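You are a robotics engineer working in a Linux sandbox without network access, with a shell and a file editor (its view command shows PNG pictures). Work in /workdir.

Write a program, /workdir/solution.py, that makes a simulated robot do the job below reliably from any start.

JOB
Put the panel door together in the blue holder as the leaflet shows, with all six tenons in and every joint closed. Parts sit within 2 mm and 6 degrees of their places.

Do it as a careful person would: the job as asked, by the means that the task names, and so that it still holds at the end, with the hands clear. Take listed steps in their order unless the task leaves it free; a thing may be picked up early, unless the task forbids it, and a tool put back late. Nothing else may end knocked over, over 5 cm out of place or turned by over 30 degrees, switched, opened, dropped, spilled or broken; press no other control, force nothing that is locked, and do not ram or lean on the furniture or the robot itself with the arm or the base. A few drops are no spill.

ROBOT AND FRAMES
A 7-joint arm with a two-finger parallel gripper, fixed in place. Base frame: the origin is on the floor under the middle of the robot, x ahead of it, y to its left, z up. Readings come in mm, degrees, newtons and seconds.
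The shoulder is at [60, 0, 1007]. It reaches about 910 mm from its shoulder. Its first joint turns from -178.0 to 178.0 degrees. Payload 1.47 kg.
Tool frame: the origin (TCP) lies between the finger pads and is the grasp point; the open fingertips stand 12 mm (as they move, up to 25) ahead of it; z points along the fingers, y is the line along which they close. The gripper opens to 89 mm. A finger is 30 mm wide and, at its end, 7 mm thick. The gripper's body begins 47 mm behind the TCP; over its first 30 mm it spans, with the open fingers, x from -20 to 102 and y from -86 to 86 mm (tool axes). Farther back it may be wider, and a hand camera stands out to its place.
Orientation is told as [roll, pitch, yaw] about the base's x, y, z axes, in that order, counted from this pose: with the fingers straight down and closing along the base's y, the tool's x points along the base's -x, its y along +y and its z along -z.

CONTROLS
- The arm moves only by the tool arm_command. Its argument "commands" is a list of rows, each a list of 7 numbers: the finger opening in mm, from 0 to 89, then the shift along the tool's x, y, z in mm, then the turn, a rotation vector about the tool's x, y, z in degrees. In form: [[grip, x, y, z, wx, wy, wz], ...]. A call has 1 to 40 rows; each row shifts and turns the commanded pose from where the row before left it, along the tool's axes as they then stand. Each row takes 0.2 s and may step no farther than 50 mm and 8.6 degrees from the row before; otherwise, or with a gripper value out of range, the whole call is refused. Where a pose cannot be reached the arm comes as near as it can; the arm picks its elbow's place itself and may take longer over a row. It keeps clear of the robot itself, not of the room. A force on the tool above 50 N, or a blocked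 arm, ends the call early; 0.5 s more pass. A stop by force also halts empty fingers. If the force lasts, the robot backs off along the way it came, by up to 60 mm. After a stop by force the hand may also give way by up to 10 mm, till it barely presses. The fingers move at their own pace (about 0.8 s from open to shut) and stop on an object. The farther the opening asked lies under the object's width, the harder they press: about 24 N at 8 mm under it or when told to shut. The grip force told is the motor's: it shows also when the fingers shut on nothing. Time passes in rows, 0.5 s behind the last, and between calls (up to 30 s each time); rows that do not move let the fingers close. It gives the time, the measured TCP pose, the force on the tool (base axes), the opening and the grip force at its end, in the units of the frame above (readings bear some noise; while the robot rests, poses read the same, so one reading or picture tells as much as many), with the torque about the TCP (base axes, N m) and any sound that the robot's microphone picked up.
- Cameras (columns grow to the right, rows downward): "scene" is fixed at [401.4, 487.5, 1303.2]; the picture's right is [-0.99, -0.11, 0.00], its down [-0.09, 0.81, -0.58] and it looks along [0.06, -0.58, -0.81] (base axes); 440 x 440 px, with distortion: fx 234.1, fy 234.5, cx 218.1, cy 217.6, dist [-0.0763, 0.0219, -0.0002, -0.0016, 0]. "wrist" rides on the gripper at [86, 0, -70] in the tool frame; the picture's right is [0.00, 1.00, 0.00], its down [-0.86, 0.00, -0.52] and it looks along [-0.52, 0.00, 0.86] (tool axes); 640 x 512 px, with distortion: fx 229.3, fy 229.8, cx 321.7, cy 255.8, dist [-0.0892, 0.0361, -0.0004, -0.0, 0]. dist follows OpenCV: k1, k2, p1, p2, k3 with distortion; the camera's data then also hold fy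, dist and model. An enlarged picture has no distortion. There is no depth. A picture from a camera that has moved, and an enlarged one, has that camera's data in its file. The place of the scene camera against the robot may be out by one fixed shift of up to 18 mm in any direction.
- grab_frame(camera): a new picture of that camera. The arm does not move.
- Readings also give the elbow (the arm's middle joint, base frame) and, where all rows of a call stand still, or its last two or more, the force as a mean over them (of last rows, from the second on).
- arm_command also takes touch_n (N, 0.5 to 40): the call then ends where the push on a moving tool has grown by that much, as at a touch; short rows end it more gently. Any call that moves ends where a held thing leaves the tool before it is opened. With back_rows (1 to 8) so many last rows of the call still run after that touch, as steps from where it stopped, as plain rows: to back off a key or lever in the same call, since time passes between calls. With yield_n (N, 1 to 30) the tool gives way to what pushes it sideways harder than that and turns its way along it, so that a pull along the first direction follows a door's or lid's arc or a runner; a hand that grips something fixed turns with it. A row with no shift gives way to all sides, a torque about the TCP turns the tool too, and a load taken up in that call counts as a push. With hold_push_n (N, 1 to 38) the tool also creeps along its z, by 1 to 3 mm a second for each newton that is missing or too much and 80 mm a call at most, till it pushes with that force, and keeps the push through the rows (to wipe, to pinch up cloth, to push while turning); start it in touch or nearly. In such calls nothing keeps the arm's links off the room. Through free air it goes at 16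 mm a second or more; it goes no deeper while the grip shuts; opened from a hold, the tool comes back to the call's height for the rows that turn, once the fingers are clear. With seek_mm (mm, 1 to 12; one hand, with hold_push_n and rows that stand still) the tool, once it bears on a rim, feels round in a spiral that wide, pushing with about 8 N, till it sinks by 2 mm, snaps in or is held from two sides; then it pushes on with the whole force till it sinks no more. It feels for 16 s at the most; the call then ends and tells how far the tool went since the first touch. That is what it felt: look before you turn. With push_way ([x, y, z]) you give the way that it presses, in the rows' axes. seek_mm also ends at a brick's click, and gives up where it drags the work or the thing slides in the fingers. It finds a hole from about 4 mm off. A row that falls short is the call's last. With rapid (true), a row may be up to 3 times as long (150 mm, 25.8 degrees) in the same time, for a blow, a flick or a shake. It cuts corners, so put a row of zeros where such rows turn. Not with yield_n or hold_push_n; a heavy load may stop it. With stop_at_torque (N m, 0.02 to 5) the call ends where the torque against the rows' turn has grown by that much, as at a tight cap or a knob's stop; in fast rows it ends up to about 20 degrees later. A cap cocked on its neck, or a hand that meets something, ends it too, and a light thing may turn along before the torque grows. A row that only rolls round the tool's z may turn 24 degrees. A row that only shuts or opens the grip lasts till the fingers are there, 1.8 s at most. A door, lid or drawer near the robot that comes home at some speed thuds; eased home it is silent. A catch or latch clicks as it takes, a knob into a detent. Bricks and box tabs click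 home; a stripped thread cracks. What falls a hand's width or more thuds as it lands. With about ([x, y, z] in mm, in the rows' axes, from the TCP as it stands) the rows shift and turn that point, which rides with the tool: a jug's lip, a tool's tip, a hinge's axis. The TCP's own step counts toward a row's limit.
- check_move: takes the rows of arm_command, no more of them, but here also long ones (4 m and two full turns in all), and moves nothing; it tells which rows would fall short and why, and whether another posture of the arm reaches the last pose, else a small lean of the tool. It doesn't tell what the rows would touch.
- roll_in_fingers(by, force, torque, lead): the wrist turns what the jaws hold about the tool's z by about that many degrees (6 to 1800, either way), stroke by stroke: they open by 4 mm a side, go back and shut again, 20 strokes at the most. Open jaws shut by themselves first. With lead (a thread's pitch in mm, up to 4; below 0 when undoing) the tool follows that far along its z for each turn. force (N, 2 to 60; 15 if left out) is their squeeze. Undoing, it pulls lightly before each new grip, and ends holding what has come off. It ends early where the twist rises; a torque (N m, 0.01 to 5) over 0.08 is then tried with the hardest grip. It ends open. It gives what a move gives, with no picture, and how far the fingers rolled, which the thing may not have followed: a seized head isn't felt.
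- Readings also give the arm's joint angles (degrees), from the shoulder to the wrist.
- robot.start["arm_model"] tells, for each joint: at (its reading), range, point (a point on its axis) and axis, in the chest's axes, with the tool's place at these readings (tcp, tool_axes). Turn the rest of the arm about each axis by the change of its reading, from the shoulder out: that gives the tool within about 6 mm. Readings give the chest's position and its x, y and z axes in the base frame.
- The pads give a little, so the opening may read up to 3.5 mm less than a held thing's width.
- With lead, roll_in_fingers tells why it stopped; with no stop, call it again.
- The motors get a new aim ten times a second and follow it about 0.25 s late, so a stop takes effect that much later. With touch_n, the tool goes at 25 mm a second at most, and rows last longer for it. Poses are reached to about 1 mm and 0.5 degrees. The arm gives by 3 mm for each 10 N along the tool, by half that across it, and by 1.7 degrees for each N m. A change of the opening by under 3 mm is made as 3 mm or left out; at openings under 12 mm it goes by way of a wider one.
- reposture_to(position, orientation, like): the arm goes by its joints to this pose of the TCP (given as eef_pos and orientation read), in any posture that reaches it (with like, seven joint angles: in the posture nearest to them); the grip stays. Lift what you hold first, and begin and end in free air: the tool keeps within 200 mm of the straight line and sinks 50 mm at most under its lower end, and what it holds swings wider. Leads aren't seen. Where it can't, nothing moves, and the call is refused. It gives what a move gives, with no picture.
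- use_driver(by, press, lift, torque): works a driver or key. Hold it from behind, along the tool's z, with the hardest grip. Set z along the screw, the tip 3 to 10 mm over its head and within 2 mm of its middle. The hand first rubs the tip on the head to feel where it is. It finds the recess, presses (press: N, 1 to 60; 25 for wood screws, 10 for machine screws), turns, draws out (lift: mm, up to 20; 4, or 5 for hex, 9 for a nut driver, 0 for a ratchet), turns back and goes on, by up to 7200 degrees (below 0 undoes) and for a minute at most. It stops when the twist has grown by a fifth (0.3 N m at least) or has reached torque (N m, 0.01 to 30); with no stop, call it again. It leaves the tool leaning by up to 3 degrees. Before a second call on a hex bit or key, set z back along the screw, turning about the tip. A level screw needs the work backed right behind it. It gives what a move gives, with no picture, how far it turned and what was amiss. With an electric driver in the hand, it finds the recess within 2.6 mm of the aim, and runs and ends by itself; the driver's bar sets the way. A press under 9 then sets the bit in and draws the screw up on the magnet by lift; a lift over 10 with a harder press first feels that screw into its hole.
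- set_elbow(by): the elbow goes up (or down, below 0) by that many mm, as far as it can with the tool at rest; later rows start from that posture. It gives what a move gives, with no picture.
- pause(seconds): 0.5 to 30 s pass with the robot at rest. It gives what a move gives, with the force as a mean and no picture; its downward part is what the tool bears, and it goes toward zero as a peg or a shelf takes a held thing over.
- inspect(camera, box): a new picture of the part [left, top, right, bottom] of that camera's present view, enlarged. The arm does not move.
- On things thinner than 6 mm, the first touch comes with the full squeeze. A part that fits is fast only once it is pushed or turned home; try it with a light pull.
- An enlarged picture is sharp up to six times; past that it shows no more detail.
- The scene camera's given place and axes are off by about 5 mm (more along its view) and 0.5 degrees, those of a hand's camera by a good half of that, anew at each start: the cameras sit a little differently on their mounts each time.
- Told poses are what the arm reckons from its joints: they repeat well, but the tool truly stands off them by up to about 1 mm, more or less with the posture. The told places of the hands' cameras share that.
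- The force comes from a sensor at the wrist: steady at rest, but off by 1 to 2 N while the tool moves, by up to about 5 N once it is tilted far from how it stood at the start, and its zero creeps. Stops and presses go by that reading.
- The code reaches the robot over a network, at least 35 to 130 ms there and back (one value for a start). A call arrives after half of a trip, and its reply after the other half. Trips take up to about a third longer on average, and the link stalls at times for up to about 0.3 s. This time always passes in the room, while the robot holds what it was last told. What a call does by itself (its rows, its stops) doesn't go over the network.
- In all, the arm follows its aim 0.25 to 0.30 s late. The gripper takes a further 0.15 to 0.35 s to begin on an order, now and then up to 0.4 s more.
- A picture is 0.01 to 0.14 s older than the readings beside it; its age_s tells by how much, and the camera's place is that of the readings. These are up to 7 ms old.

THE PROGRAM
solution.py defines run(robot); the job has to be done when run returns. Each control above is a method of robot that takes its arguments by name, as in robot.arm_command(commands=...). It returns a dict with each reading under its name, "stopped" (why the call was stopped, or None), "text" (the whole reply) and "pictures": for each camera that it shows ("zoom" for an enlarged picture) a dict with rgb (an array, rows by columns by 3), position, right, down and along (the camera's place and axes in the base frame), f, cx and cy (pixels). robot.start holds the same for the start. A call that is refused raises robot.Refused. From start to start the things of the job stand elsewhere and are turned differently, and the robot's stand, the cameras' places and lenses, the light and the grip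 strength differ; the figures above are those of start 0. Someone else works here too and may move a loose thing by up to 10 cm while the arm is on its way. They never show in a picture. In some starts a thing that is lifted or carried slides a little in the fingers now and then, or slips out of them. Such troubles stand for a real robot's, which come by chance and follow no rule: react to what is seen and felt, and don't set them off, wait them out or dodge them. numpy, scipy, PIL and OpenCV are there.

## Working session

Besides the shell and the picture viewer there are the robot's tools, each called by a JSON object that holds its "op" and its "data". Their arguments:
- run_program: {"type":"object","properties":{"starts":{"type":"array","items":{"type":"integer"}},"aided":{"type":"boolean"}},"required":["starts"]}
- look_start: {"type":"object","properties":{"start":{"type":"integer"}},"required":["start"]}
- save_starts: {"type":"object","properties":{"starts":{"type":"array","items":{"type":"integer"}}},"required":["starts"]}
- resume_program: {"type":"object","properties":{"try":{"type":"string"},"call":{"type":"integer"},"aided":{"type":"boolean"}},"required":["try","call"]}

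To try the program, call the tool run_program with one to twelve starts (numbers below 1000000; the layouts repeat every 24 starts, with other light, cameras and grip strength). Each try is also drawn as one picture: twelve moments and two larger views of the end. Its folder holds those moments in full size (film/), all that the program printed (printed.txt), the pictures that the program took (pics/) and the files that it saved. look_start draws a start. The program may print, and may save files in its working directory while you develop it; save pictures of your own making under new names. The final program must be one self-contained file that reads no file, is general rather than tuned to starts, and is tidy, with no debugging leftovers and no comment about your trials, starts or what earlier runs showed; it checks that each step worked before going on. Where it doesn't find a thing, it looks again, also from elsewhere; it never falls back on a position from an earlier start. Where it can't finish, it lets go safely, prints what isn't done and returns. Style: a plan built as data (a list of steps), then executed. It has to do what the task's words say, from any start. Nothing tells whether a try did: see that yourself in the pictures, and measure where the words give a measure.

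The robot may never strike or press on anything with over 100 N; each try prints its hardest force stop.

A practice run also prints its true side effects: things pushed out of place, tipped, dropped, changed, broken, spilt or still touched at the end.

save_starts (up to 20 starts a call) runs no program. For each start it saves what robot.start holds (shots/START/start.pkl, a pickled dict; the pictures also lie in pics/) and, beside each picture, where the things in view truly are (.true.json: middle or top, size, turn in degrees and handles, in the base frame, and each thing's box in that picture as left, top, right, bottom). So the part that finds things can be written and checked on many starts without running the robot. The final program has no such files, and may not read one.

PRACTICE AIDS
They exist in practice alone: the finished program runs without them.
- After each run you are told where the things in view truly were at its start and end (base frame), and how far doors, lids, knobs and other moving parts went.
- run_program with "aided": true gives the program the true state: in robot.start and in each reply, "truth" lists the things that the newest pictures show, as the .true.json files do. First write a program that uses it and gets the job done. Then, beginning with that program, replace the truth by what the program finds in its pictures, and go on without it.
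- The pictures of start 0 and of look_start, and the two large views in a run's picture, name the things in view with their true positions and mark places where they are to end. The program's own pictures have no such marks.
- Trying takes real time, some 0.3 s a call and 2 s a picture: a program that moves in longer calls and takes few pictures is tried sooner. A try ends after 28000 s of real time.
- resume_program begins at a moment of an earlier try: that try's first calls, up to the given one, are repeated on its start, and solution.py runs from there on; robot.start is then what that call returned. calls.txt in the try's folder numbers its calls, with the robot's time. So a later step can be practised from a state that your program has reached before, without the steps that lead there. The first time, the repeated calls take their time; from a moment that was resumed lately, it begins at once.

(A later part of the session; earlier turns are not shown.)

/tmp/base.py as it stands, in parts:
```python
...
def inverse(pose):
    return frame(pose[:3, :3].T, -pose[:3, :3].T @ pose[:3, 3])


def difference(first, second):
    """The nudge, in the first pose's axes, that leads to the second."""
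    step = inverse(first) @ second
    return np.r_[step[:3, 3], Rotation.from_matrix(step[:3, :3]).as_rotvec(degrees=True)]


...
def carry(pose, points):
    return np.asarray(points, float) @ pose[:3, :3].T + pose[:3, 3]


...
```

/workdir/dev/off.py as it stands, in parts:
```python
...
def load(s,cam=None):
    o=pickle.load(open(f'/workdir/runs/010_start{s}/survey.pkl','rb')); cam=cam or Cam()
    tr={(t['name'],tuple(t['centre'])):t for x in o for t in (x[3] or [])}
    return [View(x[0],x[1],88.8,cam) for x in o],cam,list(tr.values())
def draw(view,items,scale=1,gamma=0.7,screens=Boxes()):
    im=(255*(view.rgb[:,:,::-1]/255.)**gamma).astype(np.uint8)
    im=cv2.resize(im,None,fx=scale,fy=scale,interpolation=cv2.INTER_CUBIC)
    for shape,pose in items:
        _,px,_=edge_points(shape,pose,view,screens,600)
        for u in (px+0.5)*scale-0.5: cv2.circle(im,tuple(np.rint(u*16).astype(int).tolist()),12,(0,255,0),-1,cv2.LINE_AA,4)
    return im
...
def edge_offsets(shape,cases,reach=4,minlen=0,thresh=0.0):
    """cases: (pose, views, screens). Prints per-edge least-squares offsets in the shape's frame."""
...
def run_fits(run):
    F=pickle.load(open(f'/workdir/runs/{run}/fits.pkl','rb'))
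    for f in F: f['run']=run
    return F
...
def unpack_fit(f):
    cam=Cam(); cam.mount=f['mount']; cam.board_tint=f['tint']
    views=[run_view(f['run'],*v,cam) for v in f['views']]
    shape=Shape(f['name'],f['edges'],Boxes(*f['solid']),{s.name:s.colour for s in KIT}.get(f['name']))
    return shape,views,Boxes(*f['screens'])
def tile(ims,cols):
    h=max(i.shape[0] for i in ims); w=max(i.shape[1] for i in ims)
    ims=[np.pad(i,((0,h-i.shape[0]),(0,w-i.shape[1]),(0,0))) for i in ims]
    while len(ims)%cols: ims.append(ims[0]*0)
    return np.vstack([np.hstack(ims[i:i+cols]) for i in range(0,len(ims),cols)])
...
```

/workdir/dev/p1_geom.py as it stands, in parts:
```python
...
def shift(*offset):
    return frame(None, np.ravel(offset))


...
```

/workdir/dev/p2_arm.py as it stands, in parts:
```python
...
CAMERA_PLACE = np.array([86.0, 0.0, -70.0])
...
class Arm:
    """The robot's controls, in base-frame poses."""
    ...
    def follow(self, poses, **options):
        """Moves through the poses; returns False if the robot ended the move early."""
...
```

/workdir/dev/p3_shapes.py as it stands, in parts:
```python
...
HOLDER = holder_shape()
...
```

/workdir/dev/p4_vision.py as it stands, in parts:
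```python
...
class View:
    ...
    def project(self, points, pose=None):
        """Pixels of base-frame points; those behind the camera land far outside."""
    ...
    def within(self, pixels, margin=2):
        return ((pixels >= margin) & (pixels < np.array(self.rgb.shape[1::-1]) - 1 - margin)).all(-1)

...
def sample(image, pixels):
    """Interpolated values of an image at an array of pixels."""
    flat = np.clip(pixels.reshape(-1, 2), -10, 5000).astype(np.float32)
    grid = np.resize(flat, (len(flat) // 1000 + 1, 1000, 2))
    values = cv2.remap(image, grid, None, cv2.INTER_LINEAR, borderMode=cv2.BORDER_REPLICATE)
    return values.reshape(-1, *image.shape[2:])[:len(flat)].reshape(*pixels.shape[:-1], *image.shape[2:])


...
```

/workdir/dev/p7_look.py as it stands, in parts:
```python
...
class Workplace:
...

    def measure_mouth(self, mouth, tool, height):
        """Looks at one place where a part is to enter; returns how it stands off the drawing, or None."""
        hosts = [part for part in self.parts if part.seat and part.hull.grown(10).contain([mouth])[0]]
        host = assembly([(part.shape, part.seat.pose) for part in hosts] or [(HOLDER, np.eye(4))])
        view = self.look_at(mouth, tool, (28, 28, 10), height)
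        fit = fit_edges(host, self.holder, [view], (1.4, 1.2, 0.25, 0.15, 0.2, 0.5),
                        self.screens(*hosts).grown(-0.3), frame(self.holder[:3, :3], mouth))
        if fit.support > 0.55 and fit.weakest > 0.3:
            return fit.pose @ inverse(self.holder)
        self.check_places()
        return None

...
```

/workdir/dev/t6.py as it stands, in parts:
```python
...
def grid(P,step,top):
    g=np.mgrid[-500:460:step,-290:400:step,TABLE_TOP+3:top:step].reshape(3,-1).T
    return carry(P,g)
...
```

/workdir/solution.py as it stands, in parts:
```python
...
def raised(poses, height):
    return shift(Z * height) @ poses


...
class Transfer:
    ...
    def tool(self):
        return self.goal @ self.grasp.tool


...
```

```bash
cd /workdir/dev; cat p2_arm.py | sed -n 75,222p
```

```text
    def twist(self, tools):
        """The tool's yaw, counted from where its camera faces away from the robot."""
        return wrap(yaw_of(tools) - self.bearing(tools[..., :3, 3]) - 180)

    def wrist(self, tools):
        along = tools[..., :3, 2]
        hub = tools[..., :3, 3] - along * self.wrist_back
        inward = self.shoulder - hub
        return hub + unit(inward - along * (inward * along).sum(-1, keepdims=True)) * self.wrist_aside

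    def overreach(self, tools):
        """How much too far from the shoulder the wrist would be; below zero, how much too near."""
        length = np.linalg.norm(self.wrist(tools) - self.shoulder, axis=-1)
        return length - np.clip(length, 225, self.span - 12)

    def forearm(self, pose):
        """A box around the wrist and the near half of the forearm."""
        wrist = self.wrist(pose)
        along = unit(self.shoulder + Z * 100 - wrist)
        across = unit(np.cross(Z, along))
        axes = np.c_[along, across, np.cross(along, across)]
        return Boxes(frame(axes, wrist + along * 70), (120, 70, 52))

    def forward(self, joints):
        chain, points, axes = np.eye(4), [], []
        for point, axis, angle in zip(self.points, self.axes, joints - self.rest):
            points.append(carry(chain, point))
            axes.append(chain[:3, :3] @ axis)
            chain = chain @ shift(point) @ spin(axis * angle) @ shift(-point)
        return chain @ self.tool, np.array(points), np.array(axes)

    def elbow_up(self, pose):
        """Joint angles that reach the pose with the elbow on top."""
        joints = np.array([self.bearing(pose[:3, 3]), 20, 0, 90, 0, 70, -self.twist(pose)], float)
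        for _ in range(60):
            tool, points, axes = self.forward(joints)
            error = difference(tool, pose).reshape(2, 3) @ tool[:3, :3].T
            error = np.r_[np.degrees(error[0] / 300), error[1]]
            jacobian = np.r_[np.cross(axes, tool[:3, 3] - points).T / 300, axes.T]
            solver = jacobian.T @ np.linalg.inv(jacobian @ jacobian.T + 1e-4 * np.eye(6))
            upright = np.eye(7)[2] * -0.3 * joints[2]
            step = solver @ error + (np.eye(7) - solver @ jacobian) @ upright
            joints = np.clip(joints + step / max(1, np.abs(step).max() / 20), *self.limits.T)
        return joints

    def sweep(self, start, end):
        """Poses that lead round the robot, turning the way that the wrist allows."""
        def coordinates(pose):
            place = pose[:3, 3]
            lean = unit(np.cross(-Z, pose[:3, 2])) * lean_of(pose)
            return np.r_[np.linalg.norm(place[:2] - self.shoulder[:2]), self.bearing(place), place[2],
                         self.twist(pose), lean[:2]]

        def pose_at(radius, bearing, height, twist, *lean):
            place = self.shoulder * (1, 1, 0) + carry(spin(Z * bearing), (radius, 0, height))
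            return tool_pose(place, twist + bearing + 180, lean)

        first = coordinates(start)
        change = coordinates(end) - first
        length = np.linalg.norm([change[0], np.radians(change[1]) * first[0], change[2]])
        turn = np.linalg.norm([change[1] + change[3], *change[4:]])
        count = int(max(length / 35, turn / 7)) + 1
        return [pose_at(*first + change * (i + 1) / count) for i in range(count - 1)] + [end]


class Arm:
    """The robot's controls, in base-frame poses."""

    def __init__(self, robot):
        self.robot = robot
        self.kinematics = Kinematics(robot.start)
        self.note(robot.start)
        self.aim = self.tool
        self.opening = min(self.gap, WIDE_OPEN)

    def note(self, reply):
        turn = Rotation.from_euler("xyz", reply["orientation"], degrees=True)
        self.tool = frame(turn.as_matrix(), reply["eef_pos"]) @ TOOL_DOWN
        self.force, self.torque = np.array(reply["force"]), np.array(reply["ft_torque"])
        self.gap = reply["finger_gap"]
        self.joints = np.array(reply["joint angles"])
        self.elbow = np.array(reply["elbow"])
        self.stopped = reply["stopped"]

    def follow(self, poses, **options):
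        """Moves through the poses; returns False if the robot ended the move early."""
        path = [self.aim]
        for pose in poses:
            path += straight(path[-1], pose, 48, 8.4)
        for first in range(0, len(path) - 1, 40):
            leg = path[first:first + 41]
            rows = [[float(self.opening), *difference(a, b).tolist()] for a, b in zip(leg, leg[1:])]
            self.note(self.robot.arm_command(commands=rows, **options))
            self.aim = leg[-1]
            if self.stopped or distance(self.aim, self.tool)[0] > 12:
                self.aim = nearest_on(leg, self.tool)
                return False
        return True

    def move(self, pose, step=40.0, **options):
        return self.follow(straight(self.aim, pose, step), **options)

    def resync(self):
        """In free air the tool stands at its aim, so the reckoning may be corrected."""
        error = difference(self.aim, self.tool)
        far_off = np.linalg.norm(error[:3]) > 2 or np.linalg.norm(error[3:]) > 0.8
        self.aim = self.aim @ nudge(error * (1.0 if far_off else 0.3))

    def settle_at(self, pose, points):
        """Goes to a pose, again while the joints' coarse steps leave these points aside; False at a touch."""
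        for _ in range(4):
            if not self.follow(straight(self.aim, pose, 5) + [pose] * 2, touch_n=5):
                return False
            aside = carry(self.tool @ inverse(pose), points) - points
            if np.linalg.norm(aside[:, :2], axis=1).max() < 0.6:
                break
            self.resync()
        return True

    def is_wound_up(self):
        """Whether the shoulder or the wrist has rolled over into a posture that soon meets a joint's limit."""
        return np.abs(self.joints - self.kinematics.elbow_up(self.aim))[[0, 2, 4]].max() > 80

    def keep_elbow_up(self):
        kinematics = self.kinematics
        sag = kinematics.forward(kinematics.elbow_up(self.aim))[1][3, 2] - self.elbow[2]
        if sag > 40:
            self.note(self.robot.set_elbow(by=float(sag)))

    def set_fingers(self, opening):
        self.opening = float(np.clip(opening, 0, WIDE_OPEN))
        self.follow([self.aim] * 2)

    def rest(self):
        self.note(self.robot.pause(seconds=0.5))

    def reposture(self, pose):
        """Goes to a pose in free air so as to end with the elbow on top; by rows if the robot finds no such way."""
        angles = Rotation.from_matrix((pose @ TOOL_DOWN)[:3, :3]).as_euler("xyz", degrees=True)
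        try:
            self.note(self.robot.reposture_to(position=pose[:3, 3].tolist(), orientation=angles.tolist(),
                                              like=self.kinematics.elbow_up(pose).tolist()))
        except self.robot.Refused:
            self.follow(self.kinematics.sweep(self.aim, pose))
        self.aim = pose if distance(pose, self.tool)[0] < 3 else self.tool
```

```bash
cd /workdir; f=$(ls shots/0/pics/*wrist*.true.json | head -1); python -c "
import json,sys
d=json.load(open('$f'))
print(type(d)); 
for t in (d if isinstance(d,list) else d.get('things',d)): print(t)
" | cut -c1-330 | head -30; cat dev/st.py; cat dev/t22.py; sed -n 150,248p dev/p4_vision.py
```

```text
<class 'dict'>
{'name': 'door stile', 'centre': [605.0, 71.0, 769.0], 'size': [340.0, 20.0, 40.0], 'yaw': 103.0, 'tilt': 0, 'foot_top_z': [749.0, 789.0], 'box': [87, 320, 239, 362]}
{'name': 'door stile', 'centre': [535.0, 80.0, 769.0], 'size': [340.0, 20.0, 40.0], 'yaw': -90.0, 'tilt': 180, 'foot_top_z': [749.0, 789.0], 'box': [58, 304, 241, 328]}
{'name': 'end rail', 'centre': [783.0, 205.0, 811.0], 'size': [40.0, 20.0, 125.0], 'yaw': -77.0, 'tilt': 0, 'foot_top_z': [749.0, 874.0], 'box': [215, 374, 251, 434]}
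{'name': 'middle rail', 'centre': [733.0, 318.0, 811.0], 'size': [40.0, 20.0, 125.0], 'yaw': -34.0, 'tilt': 0, 'foot_top_z': [749.0, 874.0], 'box': [265, 362, 291, 427]}
{'name': 'end rail', 'centre': [746.0, 457.0, 811.0], 'size': [40.0, 20.0, 125.0], 'yaw': -11.0, 'tilt': 0, 'foot_top_z': [749.0, 874.0], 'box': [332, 365, 350, 429]}
{'name': 'loose tenon', 'centre': [520.0, 415.0, 767.0], 'size': [20.0, 8.0, 36.0], 'yaw': -90.0, 'tilt': 0, 'foot_top_z': [749.0, 785.0], 'box': [316, 306, 327, 319]}
{'name': 'loose tenon', 'centre': [520.0, 365.0, 767.0], 'size': [20.0, 8.0, 36.0], 'yaw': -90.0, 'tilt': 0, 'foot_top_z': [749.0, 785.0], 'box': [289, 306, 301, 319]}
{'name': 'loose tenon', 'centre': [520.0, 315.0, 767.0], 'size': [20.0, 8.0, 36.0], 'yaw': -90.0, 'tilt': 0, 'foot_top_z': [749.0, 785.0], 'box': [262, 306, 275, 319]}
{'name': 'loose tenon', 'centre': [575.0, 415.0, 767.0], 'size': [20.0, 8.0, 36.0], 'yaw': -90.0, 'tilt': 0, 'foot_top_z': [749.0, 785.0], 'box': [316, 326, 326, 339]}
{'name': 'loose tenon', 'centre': [575.0, 365.0, 767.0], 'size': [20.0, 8.0, 36.0], 'yaw': -90.0, 'tilt': 0, 'foot_top_z': [749.0, 785.0], 'box': [291, 326, 302, 339]}
{'name': 'loose tenon', 'centre': [575.0, 315.0, 767.0], 'size': [20.0, 8.0, 36.0], 'yaw': -90.0, 'tilt': 0, 'foot_top_z': [749.0, 785.0], 'box': [266, 326, 278, 338]}
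{'name': 'door panel', 'centre': [582.0, -220.0, 818.0], 'size': [122.0, 6.0, 138.0], 'yaw': -90.0, 'tilt': 2, 'foot_top_z': [749.0, 887.0], 'box': [-222, 324, 63, 428]}
{'name': 'door panel', 'centre': [682.0, -220.0, 818.0], 'size': [122.0, 6.0, 138.0], 'yaw': -90.0, 'tilt': 2, 'foot_top_z': [749.0, 887.0], 'box': [-106, 352, 88, 444]}
from off import *
class R:
    class Refused(Exception): pass
SH={s.name:s for s in KIT}; SEATS=[q for st in PLAN for q in st.seats]
def joiner(start):
    r=R(); r.start=pickle.load(open(f'/workdir/shots/{start%24}/start.pkl','rb')); return Joiner(r)
def restore(run,n=None):
    S=pickle.load(open(f'/workdir/runs/{run}/states.pkl','rb')); s=S[-1] if n is None else [s for s in S if s['n']>=n][0]
    j=joiner(int(run.split('start')[1])); W=j.place; W.holder,W.leaflet=s['holder'],s['leaflet']; j.arm.aim=s['aim']
    W.parts=[Part(SH[n],p,None if i is None else SEATS[i]) for n,p,i in s['parts']]; return j
def why(j,part):
    P=j.planner; G=grasps_of(part.shape); c=P.posture_costs(part.shape,G,part.pose,LIFT); ok=np.nonzero(np.isfinite(c))[0]
    tools=part.pose@np.array([g.tool for g in G]); print(part.shape.name,part.pose[:3,3],'long axis',part.pose[:3,2],'grasps',len(G),'lean ok',(lean_of(tools)<62).sum(),'reach ok',len(ok))
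    obs=j.place.obstacles(part); t=[P.tightness(tools[i],G[i],obs,LIFT) for i in ok]; good=ok[np.isfinite(t)] if len(ok) else []
    print('  free',len(good),sorted(set((int(G[i].width),int(lean_of(tools[i]))) for i in good)))
    if len(ok) and not len(good):
        best=max(ok,key=lambda i:P.room(tools[i],hand_boxes(G[i].opening),obs)); print('  best room',P.room(tools[best],hand_boxes(G[best].opening),obs),G[best].width,lean_of(tools[best]))
        print('  ',[(s.name,round(hand_boxes(G[best].opening).at(tools[best]).clearance(s.solid.at(p)),1)) for s,p in j.place.things(part) if hand_boxes(G[best].opening).at(tools[best]).clearance(s.solid.at(p))<3])
def view_at(j,run,call,opening=89):
    fn=pic_files(run)[call]; d=json.load(open(fn[:-4]+'.json')); d['rgb']=cv2.imread(fn)[:,:,::-1].copy(); d['call']=call
    F=first_meta(run); told=frame(np.c_[d['right'],d['down'],d['along']],d['position'])
    if d['rgb'].shape[:2]==(512,640) and 'dist' in d: tool=told@F
    else:
        m=[v for f in run_fits(run) for v in f['views'] if v[0].get('call')==call]; return run_view(run,*m[0],j.camera)
    return View(d,tool,opening,j.camera)
@cache
def first_meta(run):
    m,tool,_=run_fits(run)[0]['views'][0]; return inverse(frame(np.c_[m['right'],m['down'],m['along']],m['position']))@tool
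def wide_calls(run,a,b): return [int(l.split()[0]) for l in open(f'/workdir/runs/{run}/calls.txt') if 'grab_frame' in l and a<=int(l.split()[0])<=b]
_restore=restore
def restore(run,n=None):
    S=pickle.load(open(f'/workdir/runs/{run}/states.pkl','rb')); s=S[-1] if n is None else [s for s in S if s['n']>=n][0]
    j=_restore(run,n); j.camera.mount=s['mount']; j.camera.board_tint=s['tint']; return j
def crop(v,p,r=30,scale=4):
    u=v.project(np.array([p],float))[0].round().astype(int); im=np.pad(v.rgb,((r,r),(r,r),(0,0)))
    u=np.clip(u,0,np.array(v.rgb.shape[1::-1])-1); c=im[u[1]:u[1]+2*r,u[0]:u[0]+2*r]
    return cv2.resize((255*(c[:,:,::-1]/255.)**0.7).astype(np.uint8),None,fx=scale,fy=scale,interpolation=cv2.INTER_CUBIC)
def dry(j):
    j.fit_part=lambda p,t,s: print('  FIT',p.shape.name,t.grasp.width,lean_of(p.pose@t.grasp.tool).round(),lean_of(t.tool).round(),t.grasp.contact,'%.1f'%t.cost)
    j.park=lambda p,t: print('  PARK',p.shape.name,t.grasp.width,lean_of(p.pose@t.grasp.tool).round(),lean_of(t.tool).round(),t.goal[:3,3],t.goal[2,:3],'%.1f'%t.cost)
    j.scoop_up=lambda p,c,g: print('  SCOOP',c.grasp.contact,'open %.1f lean %.0f'%(c.opening,lean_of(p.pose@c.path[0])),(p.pose@c.path[1])[:3,3],(p.pose@c.path[1])[:3,2],g[:3,3])
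    j.push=lambda p,t,w: print('  PUSH',p.shape.name,lean_of(t).round(),w)
    t0=time.time()
    try: j.advance(j.next_seats())
    except Setback as e:
        if 'dragged' not in str(e): print('  ',e,'%.0fs'%(time.time()-t0))
from st import *
run=sys.argv[1]; F=run_fits(run); ims=[]
for c in map(int,sys.argv[2:]):
    f=[f for f in F if f['n']==c][0]; shape,views,screens=unpack_fit(f)
    for v in views[:2]:
        im=draw(v,[(shape,f['result'])],1,screens=screens); cv2.putText(im,'%d %s'%(c,f['who']),(5,15),0,0.5,(0,255,255)); ims.append(im)
cv2.imwrite('/tmp/m.png',tile(ims,2))
    support: float = 0.0
    weakest: float = 0.0
    points: int = 0
    mount: np.ndarray = None

    @property
    def sure(self):
        return self.support > 0.62 and self.weakest > 0.5

    @property
    def merit(self):
        return self.support + 0.3 * self.weakest


def best_change(jacobian, places, clearness, spread, centre, search):
    """The change of parameters that lays the edge points on the edge candidates."""
    prior = np.diag(1 / spread ** 2) * len(jacobian) / 60
    # Points that alone tell some direction count for more, lest long edges drown them.
    shares = ((jacobian @ np.linalg.inv(jacobian.T @ jacobian + prior)) * jacobian).sum(1)
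    shares = 0.3 / len(shares) + 0.7 * shares / shares.sum()

    def matches(changes, width):
        return clearness * np.exp(-0.5 * ((places - (changes @ jacobian.T)[..., None]) / width) ** 2)

    def best_of(changes, blur):
        for width in np.geomspace(blur, 0.7, 10):
            weights = matches(changes, width)
            weights /= (weights.sum(2, keepdims=True) + 0.15) * width ** 2
            normal = (jacobian.T * weights.sum(2)[:, None]) @ jacobian + prior
            pull = (weights * places).sum(2) @ jacobian + prior @ centre
            changes = np.linalg.solve(normal, pull[..., None])[..., 0]
        doubts = 0.002 * (((changes - centre) / spread) ** 2).sum(1)
        return changes[np.argmax(matches(changes, 1.5).max(2) @ shares - doubts)]

    def rough_scores(changes, blur):
        reach = int(np.abs(places).max()) + 2
        steps = np.arange(-reach, reach + 1)[:, None]
        table = (clearness[:, None] * np.exp(-0.5 * ((steps - places[:, None]) / blur) ** 2)).max(2)
        index = np.clip(np.rint(changes @ jacobian.T).astype(int) + reach, 0, 2 * reach)
        return table[np.arange(len(table)), index] @ shares

    if not search:
        return best_of(np.zeros((1, len(spread))), 1.5)
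    blur = max(1.5, 0.2 * np.sqrt(((jacobian * spread) ** 2).sum(1).mean()))
    trials = np.random.default_rng(0).normal(size=(2000, len(spread))) * spread
    trials *= np.linspace(0, 1.3, len(trials))[:, None] ** 0.5
    change = best_of(trials[np.r_[0, np.argsort(-rough_scores(trials, blur))[:15]]], blur)
    # Few edges tell some directions apart, so each direction is also searched by itself.
    ways = np.r_[np.linalg.svd(jacobian * spread, full_matrices=False)[2][:5] * spread, np.diag(spread)[:6]]
    for _ in range(2):
        lines = change + np.linspace(-3.5, 3.5, 57)[:, None, None] * ways
        scores = rough_scores(lines, 2)
        peaks = np.argsort(-scores * (scores >= ndimage.maximum_filter1d(scores, 5, axis=0)), axis=None)[:24]
        change = best_of(np.r_[[change], lines.reshape(-1, len(spread))[peaks]], 2)
    return change


def fit_edges(shape, pose, views, spread, screens=Boxes(), axes=None):
    """Refines a pose until the shape's edges lie on those in the views.

    The spread tells how far off the pose may be, as a nudge in the given axes
    (else the shape's own). Six more numbers let the camera's mount vary too.
    """
    spread = np.array(spread, float)
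    axes = pose if axes is None else axes
    grip = inverse(axes) @ pose
    change = np.zeros(len(spread))

    def unpack(values):
        return axes @ nudge(values) @ grip, nudge(values[6:]) if len(values) > 6 else np.eye(4)

    for stage in range(3):
        rows = []
        for view in views:
            placed, mount = unpack(change)
            local, _, normals = edge_points(shape, placed, view, screens, 600)
            if len(local) < 4:
                continue
            pixels = [view.project(carry(moved, local), view.pose_with(mounted)) for moved, mounted
                      in map(unpack, change + np.r_[[0 * change], 0.01 * np.eye(len(change))])]
            jacobian = ((np.array(pixels[1:]) - pixels[0]) * normals).sum(2).T / 0.01
            grain = view.grain(carry(placed, local))[:, None]
            leaps = 3 * np.percentile(np.linalg.norm(jacobian * spread, axis=1), 90) if stage == 0 else 0
            reach = int(min(max(leaps, 5 * grain.mean()), 90))
            places, clearness = edge_candidates(view, pixels[0], normals, reach, 4 if stage else 10, shape.colour)
            rows.append((jacobian / grain, places / grain, clearness))
        if not rows:
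            return Fit(pose, mount=np.eye(4))
        jacobian, places, clearness = (np.concatenate(column) for column in zip(*rows))
        step = best_change(jacobian, places, clearness, spread, -change, stage == 0)
        change = change + step
    misses = np.abs(places - (jacobian @ step)[:, None])
    support = ((clearness * (misses < 1.2)).max(1) > 0.2).mean()
    telling = jacobian[:, :3] ** 2 + 1e-5
    weakest = (((clearness * (misses < 2.2)).max(1) > 0.3) @ telling / telling.sum(0)).min()
    placed, mount = unpack(change)
    return Fit(placed, support, weakest, len(jacobian), mount)
```

```bash
cd /workdir/dev; export PYTHONPATH=.:$PYTHONPATH; python - <<'E'
from st import *
run='032_start163'; F=run_fits(run); ims=[]
for c in (44,59,70,72,163,211):
    f=[f for f in F if f['n']==c][0]; shape,views,screens=unpack_fit(f)
    im=draw(views[0],[(shape,f['result'])],1,screens=screens); cv2.putText(im,'%d %s'%(c,f['who']),(5,15),0,0.5,(0,255,255)); ims.append(im)
cv2.imwrite('/tmp/m.png',tile(ims,3))
E
```

```text
(no output)
```

View /tmp/m.png

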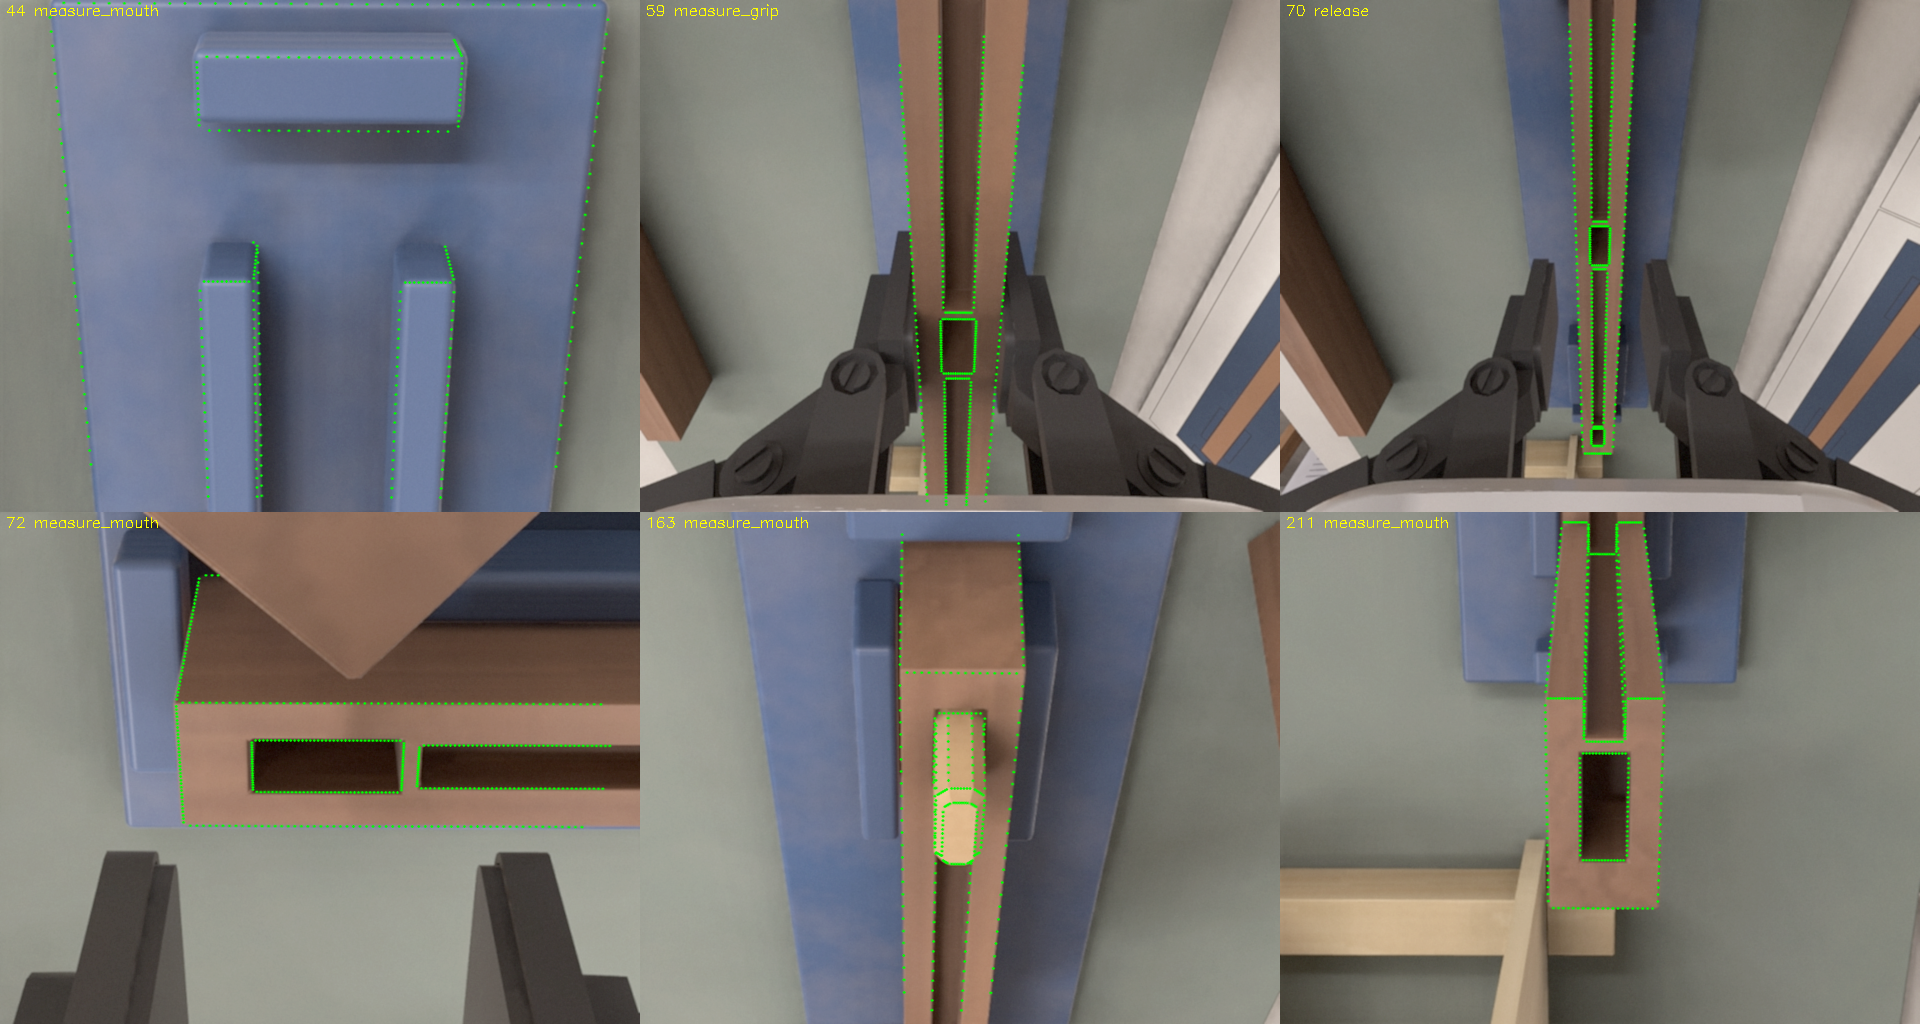

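```bash
cd /workdir/dev; export PYTHONPATH=.:$PYTHONPATH; cat > t26.py <<'E'
from st import *
runs=sorted(os.path.basename(r) for r in glob.glob('/workdir/runs/03[12]_*'))
cases=[]
for run in runs:
    F=[f for f in run_fits(run) if f['who']=='measure_mouth' and len(f['edges'])==len(HOLDER.edges) and np.allclose(f['edges'],HOLDER.edges)][:2]
    o=[]
    for f in F:
        shape,views,screens=unpack_fit(f); cases.append((f['result'],views,screens))
        o.append((carry(inverse(f['pose']),carry(views[0].tool,CAMERA_PLACE)).round(), difference(f['pose'],f['result'])[:3]))
    print(run,o)
edge_offsets(HOLDER,cases,reach=14)
E
python t26.py
```

```text
031_start132 [(array([-236.,   -0.,  136.]), array([2.31, 0.16, 0.16])), (array([ 65.,   0., 137.]), array([ 1.45,  0.04, -0.26]))]
031_start133 [(array([-237.,   -0.,  136.]), array([ 2.84,  0.04, -0.06])), (array([ 63.,  -0., 136.]), array([ 2.73, -0.39, -0.26]))]
031_start134 [(array([-236.,   -0.,  137.]), array([ 1.  , -0.61, -0.02])), (array([ 64.,   1., 136.]), array([ 1.43, -0.82, -0.42]))]
031_start135 [(array([-64.,  -0., 136.]), array([-0.5 , -0.22, -0.17])), (array([228.,   0., 157.]), array([-0.78,  0.32, -0.45]))]
031_start136 [(array([-236.,   -0.,  137.]), array([ 0.76, -0.57, -0.09])), (array([ 64.,  -1., 137.]), array([ 0.64, -1.65, -0.17]))]
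031_start137 [(array([-65.,   0., 137.]), array([ 0.28, -0.54, -0.03])), (array([228.,   1., 157.]), array([ 0.06, -0.28, -0.95]))]
031_start138 [(array([-64.,   0., 136.]), array([1.01, 0.6 , 0.18])), (array([229.,   0., 156.]), array([ 0.5 , -0.46, -0.98]))]
031_start139 [(array([-212.,   -1.,  196.]), array([ 1.7 , -0.38, -0.02])), (array([ 63.,  -1., 136.]), array([ 2.35, -0.53, -0.07]))]
031_start140 [(array([-236.,    0.,  136.]), array([ 2.38, -0.17, -0.  ])), (array([ 64.,  -0., 137.]), array([ 1.38,  0.23, -0.15]))]
031_start141 [(array([-235.,    1.,  137.]), array([ 2.45, -0.38,  0.38])), (array([ 64.,   0., 137.]), array([ 2.26, -0.65,  0.05]))]
031_start142 [(array([-220.,   -0.,  176.]), array([ 0.41,  0.19, -0.87])), (array([ 64.,   0., 137.]), array([ 1.03,  0.1 , -0.21]))]
031_start145 [(array([-237.,   -0.,  136.]), array([1.69, 0.68, 0.03])), (array([ 64.,   0., 136.]), array([ 1.2 ,  0.69, -0.19]))]
032_start143 [(array([-236.,   -0.,  136.]), array([ 1.35, -0.34,  0.48])), (array([ 64.,  -0., 136.]), array([ 1.8 , -0.57, -0.13]))]
032_start144 [(array([-220.,    0.,  177.]), array([ 0.71,  0.16, -0.54])), (array([ 64.,  -0., 137.]), array([ 1.31,  0.07, -0.21]))]
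032_start146 [(array([-65.,  -0., 136.]), array([-0.31,  0.88, -0.76])), (array([228.,   0., 157.]), array([-0.34,  0.09, -0.3 ]))]
032_start147 [(array([-236.,    0.,  137.]), array([ 0.68, -0.  ,  0.47])), (array([ 64.,  -0., 136.]), array([ 1.23, -0.84, -0.52]))]
032_start148 [(array([-236.,    0.,  137.]), array([ 1.15,  0.3 , -0.17])), (array([ 64.,  -0., 137.]), array([ 1.36,  0.44, -0.3 ]))]
032_start149 [(array([-235.,    0.,  136.]), array([ 1.59, -0.2 ,  0.09])), (array([ 64.,   0., 137.]), array([ 1.78, -0.11,  0.31]))]
032_start150 [(array([-236.,   -0.,  136.]), array([ 1.  ,  0.18, -0.02])), (array([ 64.,  -0., 136.]), array([ 1.37, -0.2 ,  0.03]))]
032_start151 [(array([ 64.,   1., 136.]), array([ 1.56, -0.11, -0.11])), (array([-237.,    1.,  138.]), array([0.89, 0.6 , 0.11]))]
032_start152 [(array([-235.,   -1.,  136.]), array([ 1.51, -0.48,  0.09])), (array([ 64.,   0., 136.]), array([ 1.56, -0.36, -0.22]))]
032_start163 [(array([-211.,   -1.,  196.]), array([ 1.2 ,  0.57, -0.17])), (array([ 64.,  -1., 137.]), array([1.17, 0.5 , 0.07]))]
032_start164 [(array([-236.,    0.,  137.]), array([ 1.36, -0.72, -0.16])), (array([ 64.,   0., 136.]), array([ 1.14, -1.25, -0.14]))]
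032_start169 [(array([-236.,    1.,  137.]), array([ 2.31,  0.28, -0.57])), (array([ 64.,   0., 137.]), array([ 0.89,  0.1 , -0.62]))]Traceback (most recent call last):
  File "/workdir/dev/t26.py", line 11, in <module>
    edge_offsets(HOLDER,cases,reach=14)
    ~~~~~~~~~~~~^^^^^^^^^^^^^^^^^^^^^^^
  File "/workdir/dev/off.py", line 38, in edge_offsets
    loc,px,n,own=edge_points(shape,pose,v,screens,1500)
    ^^^^^^^^^^^^
ValueError: not enough values to unpack (expected 4, got 3)
```

```bash
cd /workdir/dev; export PYTHONPATH=.:$PYTHONPATH; sed -n 1,146p p4_vision.py
```

```text
# ---------------------------------------------------------------- pictures and edge fitting

def tints(rgb):
    """Logarithms of red and of blue, each against green."""
    logs = np.log(rgb + np.float32(3))
    return logs[..., [0, 2]] - logs[..., [1]]


def likeness(rgb, colour, board_tint):
    """How well each pixel has the colour, from 0 to 1; the parts board is the reference."""
    def ramp(values, low, high):
        return np.clip((values - low) / (high - low), 0, 1)

    red, blue = np.moveaxis(tints(rgb) - np.float32(board_tint), -1, 0)
    warmth, purple = red - blue, red + 0.8 * blue
    if colour == "blue":
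        return ramp(-warmth, 0.2, 0.4)
    if colour == "brown":
        return ramp(warmth, 0.18, 0.36) * ramp(purple, 0.11, 0.21)
    return ramp(warmth, *{"pale": (0.13, 0.27), "amber": (0.43, 0.52)}[colour]) * ramp(purple, 0.25, 0.15)


class View:
    """One picture of the wrist camera, with the hand as it stood then."""

    def __init__(self, picture, tool, opening, camera):
        self.rgb = picture["rgb"]
        self.told = frame(np.c_[picture["right"], picture["down"], picture["along"]], picture["position"])
        self.focal = np.array([picture["f"], picture.get("fy", picture["f"])])
        self.centre = np.array([picture["cx"], picture["cy"]])
        self.distortion = picture.get("dist", np.zeros(5))
        self.tool, self.camera = tool, camera
        self.hand = (finger_boxes(opening) + HAND_BODY).at(tool)

    @property
    def pose(self):
        return self.pose_with(np.eye(4))

    def pose_with(self, remount):
        return self.tool @ remount @ self.camera.mount @ inverse(self.tool) @ self.told

    @property
    def eye(self):
        return self.pose[:3, 3]

    def project(self, points, pose=None):
        """Pixels of base-frame points; those behind the camera land far outside."""
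        local = carry(inverse(self.pose if pose is None else pose), points)
        x, y = (local[..., i] / np.maximum(local[..., 2], 1e-3) for i in (0, 1))
        k1, k2, p1, p2, k3 = self.distortion
        r2 = np.minimum(x * x + y * y, 5.0)
        radial = 1 + r2 * (k1 + r2 * (k2 + r2 * k3))
        bent = np.stack([x * radial + 2 * p1 * x * y + p2 * (r2 + 2 * x * x),
                         y * radial + 2 * p2 * x * y + p1 * (r2 + 2 * y * y)], -1)
        return bent * self.focal + self.centre

    def rays(self, pixels):
        """Unit directions of pixels, in the camera's axes."""
        lens = np.array([[self.focal[0], 0, self.centre[0]], [0, self.focal[1], self.centre[1]], [0, 0, 1]])
        flat = cv2.undistortPoints(np.array(pixels, float).reshape(-1, 1, 2), lens,
                                   np.array(self.distortion, float))[:, 0]
        return unit(np.c_[flat, np.ones(len(flat))])

    @cached_property
    def all_rays(self):
        pixels = np.indices(self.rgb.shape[:2])[::-1].transpose(1, 2, 0)
        return self.rays(pixels).reshape(self.rgb.shape).astype(np.float32)

    @cached_property
    def smoothed(self):
        return cv2.GaussianBlur(self.rgb.astype(np.float32), (0, 0), 0.9)

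    def likeness(self, colour):
        return likeness(self.smoothed, colour, self.camera.board_tint)

    def on_plane(self, pixels, height):
        rays = self.rays(pixels) @ self.pose[:3, :3].T
        return self.eye + rays * (height - self.eye[2]) / np.minimum(rays[:, 2:], -1e-3)

    def grain(self, points):
        """How many pixels an edge at these points may be off, as the drawings are not exact."""
        return np.maximum(1, 0.22 * self.focal[0] / np.linalg.norm(points - self.eye, axis=-1))

    def within(self, pixels, margin=2):
        return ((pixels >= margin) & (pixels < np.array(self.rgb.shape[1::-1]) - 1 - margin)).all(-1)

    def sees(self, points, screens):
        seen = self.within(self.project(points))
        seen[seen] = ~(screens + self.hand).hide(points[seen], self.eye)
        return seen


def sample(image, pixels):
    """Interpolated values of an image at an array of pixels."""
    flat = np.clip(pixels.reshape(-1, 2), -10, 5000).astype(np.float32)
    grid = np.resize(flat, (len(flat) // 1000 + 1, 1000, 2))
    values = cv2.remap(image, grid, None, cv2.INTER_LINEAR, borderMode=cv2.BORDER_REPLICATE)
    return values.reshape(-1, *image.shape[2:])[:len(flat)].reshape(*pixels.shape[:-1], *image.shape[2:])


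def edge_points(shape, pose, view, screens, count):
    """Points on the shape's visible edges: own-frame places, pixels and picture normals."""
    starts, spans = shape.edges[:, 0], shape.edges[:, 1] - shape.edges[:, 0]
    fine = np.linspace(0, 1, 25)[:, None, None]
    traced = view.project(carry(pose, starts + spans * fine))
    lengths = np.linalg.norm(np.diff(traced, axis=0), axis=2) * view.within(traced[1:]) * view.within(traced[:-1])
    # Short edges get more than their share of points, since they tell where the long ones end.
    shares = np.sqrt(lengths.sum(0)) * (lengths.sum(0) > 5)
    numbers = np.ceil(np.minimum(count * shares / max(shares.sum(), 1), lengths.sum(0) / 2.5)).astype(int)
    owner = np.repeat(np.arange(len(starts)), numbers)
    if not len(owner):
        return [np.zeros((0, size)) for size in (3, 2, 2)]
    part = np.concatenate([
        np.interp((np.arange(n) + 1) / (n + 1) * lengths[:, i].sum(),
                  np.r_[0, np.cumsum(lengths[:, i] + 1e-9)], fine.ravel())
        for i, n in enumerate(numbers)])
    local = starts[owner] + spans[owner] * part[:, None]
    seen = view.sees(carry(pose, local), screens + shape.solid.grown(-0.05).at(pose))
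    local, ways = local[seen], unit(spans[owner[seen]])
    pixels = view.project(carry(pose, local))
    along = unit(view.project(carry(pose, local + ways * 0.1)) - pixels)
    return local, pixels, along[:, ::-1] * (1, -1)


def edge_candidates(view, pixels, normals, reach, keep, colour=None):
    """Where the colour steps along each normal, in pixels, and how clearly (0 to 1).

    A step that has the given colour on neither side counts for less.
    """
    offsets = np.arange(-reach - 3, reach + 4)
    beside = np.arange(-3, 4)[:, None, None] * (normals[:, ::-1] * (1, -1))[:, None, None]
    grid = pixels[:, None, None] + offsets[:, None] * normals[:, None, None] + beside
    profile = sample(view.rgb.astype(np.float32), grid).mean(1)
    slope = np.linalg.norm(ndimage.gaussian_filter1d(profile, 0.9, axis=1, order=1), axis=2)
    before, here, after = slope[:, 2:-4], slope[:, 3:-3], slope[:, 4:-2]
    contrast = np.maximum(here - 0.9, 0) / (profile[:, 3:-3].mean(2) + 25)
    clearness = contrast / (contrast + 0.025) * (here > before) * (here >= after)
    if colour:
        alike = likeness(profile, colour, view.camera.board_tint)
        clearness *= 0.3 + 0.7 * np.maximum(alike[:, :-6], alike[:, 6:])
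    places = offsets[3:-3] + np.clip(0.5 * (after - before) / (2 * here - before - after + 1e-6), -0.5, 0.5)
    best = np.argsort(-clearness, axis=1)[:, :keep]
    return np.take_along_axis(places, best, 1), np.take_along_axis(clearness, best, 1)


@dataclass
```

```bash
cd /workdir/dev; export PYTHONPATH=.:$PYTHONPATH; cat > t26.py <<'E'
from st import *
runs=sorted(os.path.basename(r) for r in glob.glob('/workdir/runs/03[012]_*'))
acc={}
strips={}
for run in runs:
    F=[f for f in run_fits(run) if f['who']=='measure_mouth' and len(f['edges'])==len(HOLDER.edges) and np.allclose(f['edges'],HOLDER.edges)][:2]
    for f in F:
        shape,views,screens=unpack_fit(f); v=views[0]; pose=f['result']
        eye=carry(inverse(pose),v.eye); mouth=carry(inverse(pose),f['axes'][:3,3])
        s=np.sign(mouth[0]); kind='outside' if abs(eye[0])>abs(mouth[0]) else 'inside'
        if abs(eye[2]-136.5)>25: continue
        # profile along x through end stop centre (y=0) on the plane z=14 ; through cheek (y=14.5) on z=17.5
        for name,y,z,xs in (('stop',0,14,np.arange(160,192,0.1)),('cheek',14.6,17.5,np.arange(140,160,0.1)),('plate',28,0,np.arange(175,195,0.1))):
            P=np.stack([np.stack([s*xs,0*xs+y+d,0*xs+z],1) for d in (-1.5,-0.5,0.5,1.5)]+[np.stack([s*xs,0*xs-y+d,0*xs+z],1) for d in (-1.5,-0.5,0.5,1.5)])
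            px=v.project(carry(pose,P))
            if not v.within(px).mean()>0.6: continue
            pr=sample(v.rgb.astype(np.float32),px).mean((0,2)); strips.setdefault((kind,name),[]).append((xs,pr/pr.mean()))
import matplotlib; matplotlib.use('Agg'); import matplotlib.pyplot as plt
fig,ax=plt.subplots(2,3,figsize=(18,9))
for i,k in enumerate(('outside','inside')):
    for j,n in enumerate(('stop','cheek','plate')):
        for xs,pr in strips.get((k,n),[]): ax[i,j].plot(xs,pr,lw=0.5)
        ax[i,j].set_title(k+' '+n); ax[i,j].grid()
        for x in {'stop':(170.7,180.5),'cheek':(150,),'plate':(185,)}[n]: ax[i,j].axvline(x,c='k')
plt.tight_layout(); plt.savefig('/tmp/m.png',dpi=90)
E
python t26.py
```

```text
Traceback (most recent call last):
  File "/workdir/dev/t26.py", line 18, in <module>
    import matplotlib; matplotlib.use('Agg'); import matplotlib.pyplot as plt
    ^^^^^^^^^^^^^^^^^
ModuleNotFoundError: No module named 'matplotlib'
```

```bash
cd /workdir/dev; export PYTHONPATH=.:$PYTHONPATH; python - <<'E'
s=open('t26.py').read()
s=s[:s.index('import matplotlib')]+'''
ims=[]
for k in ('outside','inside'):
    for n in ('stop','cheek','plate'):
        im=np.full((420,640,3),255,np.uint8)
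        for i,(xs,pr) in enumerate(strips.get((k,n),[])):
            u=(xs-xs[0])/(xs[-1]-xs[0])*639; col=tuple(int(c) for c in np.random.default_rng(i).integers(0,200,3))
            cv2.polylines(im,[np.c_[u,410-(pr-0.4)*330].round().astype(np.int32)],False,col,1,cv2.LINE_AA)
        if (k,n) in strips:
            for x in np.arange(np.ceil(xs[0]),xs[-1]):
                u=int((x-xs[0])/(xs[-1]-xs[0])*639); cv2.line(im,(u,405),(u,420),(0,0,0))
                if x%2==0: cv2.putText(im,'%d'%x,(u-12,400),0,0.35,(0,0,0))
            for x in {'stop':(170.7,180.5),'cheek':(150,),'plate':(185,)}[n]:
                u=int((x-xs[0])/(xs[-1]-xs[0])*639); cv2.line(im,(u,0),(u,420),(0,0,255))
        cv2.putText(im,k+' '+n,(5,15),0,0.5,(0,0,0)); ims.append(im)
cv2.imwrite('/tmp/m.png',tile(ims,3))
'''
open('t26.py','w').write(s)
E
python t26.py
```

```text
(no output)
```

View /tmp/m.png

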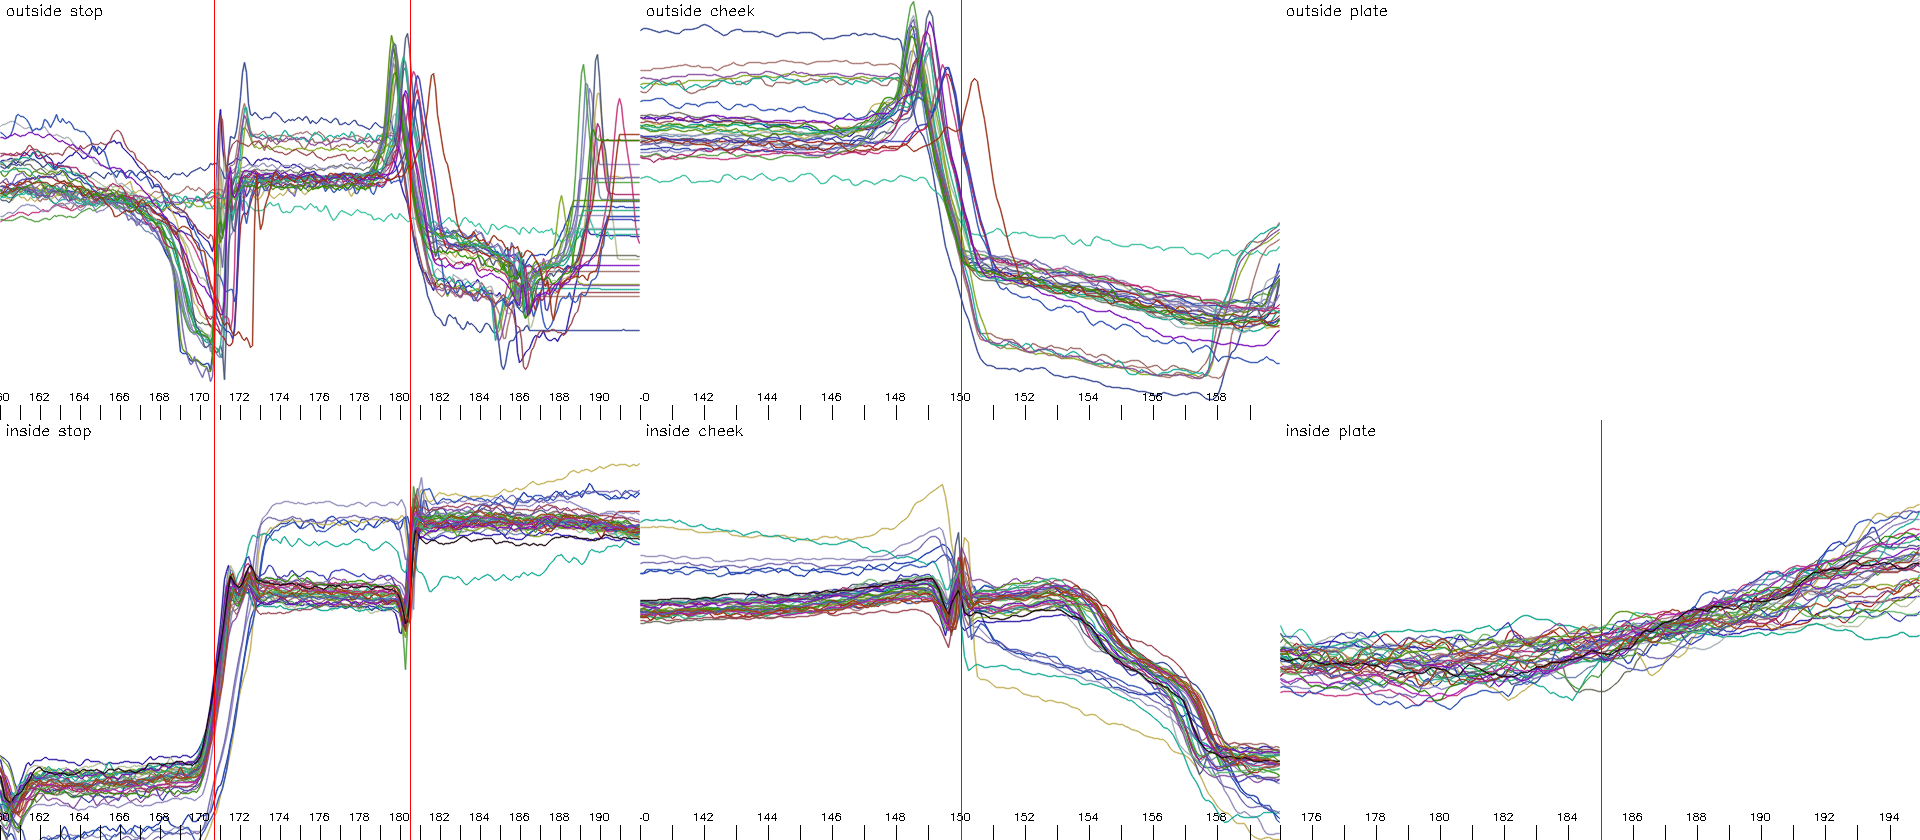

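```bash
cd /workdir/dev; cat p1_geom.py p2_arm.py > ../solution.py; cat >> ../solution.py <<'E'

def run(robot):
    np.set_printoptions(precision=2, suppress=True, linewidth=200)
    class K:
        def __init__(s, *a): pass
    global Kinematics
    Kinematics = K
    arm = Arm(robot); arm.opening = 0.0
    home = raised(arm.tool, 2.0); arm.follow([home] * 3); f0 = arm.force; p0 = arm.tool[:3, 3]
    print('home', p0, f0)
    for axis in (Y, X):
        for d in list(np.arange(0, 3.1, 0.5)) + list(np.arange(2.5, -3.1, -0.5)) + list(np.arange(-2.5, 0.1, 0.5)):
            arm.follow([shift(axis * d) @ home] * 3)
            print('%5.1f' % d, arm.tool[:3, 3] - p0, arm.force - f0)
E
sed -n 1,40p p1_geom.py; grep -n "" /workdir/runs/032_start163/calls.txt | sed -n 60,70p; grep -E "settled|released" /workdir/runs/032_start150/log.txt | head -4;  grep -E "settled|released" /workdir/runs/032_start146/log.txt | head -4
```

```text
"""Assembles a frame-and-panel door in its holder, in the order of the leaflet.

Every part is found with the wrist camera by fitting its edges, and is measured
again in the fingers before it is joined. Lengths are in mm, angles in degrees,
and poses are 4x4 matrices. In a part's own frame x runs along the door, y
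through it and z upwards.
"""
import itertools
from collections import Counter
from dataclasses import dataclass
from functools import cache, cached_property, partial

import cv2
import numpy as np
from scipy import ndimage
from scipy.sparse.csgraph import connected_components
from scipy.spatial import cKDTree
from scipy.spatial.transform import Rotation


class Setback(Exception):
    """A step did not work out; it may be tried again."""


# ---------------------------------------------------------------- geometry

X, Y, Z = np.eye(3)
CORNERS = np.array(list(itertools.product((-1, 1), repeat=3)), float)


def frame(axes=None, origin=(0, 0, 0)):
    pose = np.eye(4)
    if axes is not None:
        pose[:3, :3] = axes
    pose[:3, 3] = origin
    return pose


def shift(*offset):
    return frame(None, np.ravel(offset))
60:60 130.4 s arm_command
61:61 132.0 s arm_command
62:62 133.4 s arm_command
63:63 135.4 s arm_command
64:64 136.6 s arm_command
65:65 137.8 s arm_command
66:66 139.0 s arm_command
67:67 140.2 s arm_command
68:68 141.7 s arm_command
69:69 143.1 s arm_command
70:70 143.2 s inspect
063   135   settled [ 0.02 -0.08  0.41] [-0.21 -0.1   0.28] True [-0.1  0.  -1.9]
071   148   settled [-0.08 -0.28 -0.1 ] [ 0.09 -0.   -0.02] True [-0.5  0.8  0. ]
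074   151   released [-0.04  0.07  0.54]
088   175   settled [-0.21 -0.62 -0.18] [-0.26  0.14  0.15] True [-0.1  0.  -0.1]
061   141   settled [ 0.47  0.17 -0.01] [-0.22 -0.34 -0.37] True [-0.2  0.3 -1.7]
069   154   settled [-0.13 -0.63  0.5 ] [-0.02 -0.54 -0.17] True [-0.1 -0.2 -0.8]
072   157   released [-0.25 -0.13  0.24]
086   190   settled [-0.43 -0.12 -0.78] [ 0.   -0.1   0.07] True [ 0.1 -0.2  0. ]
```

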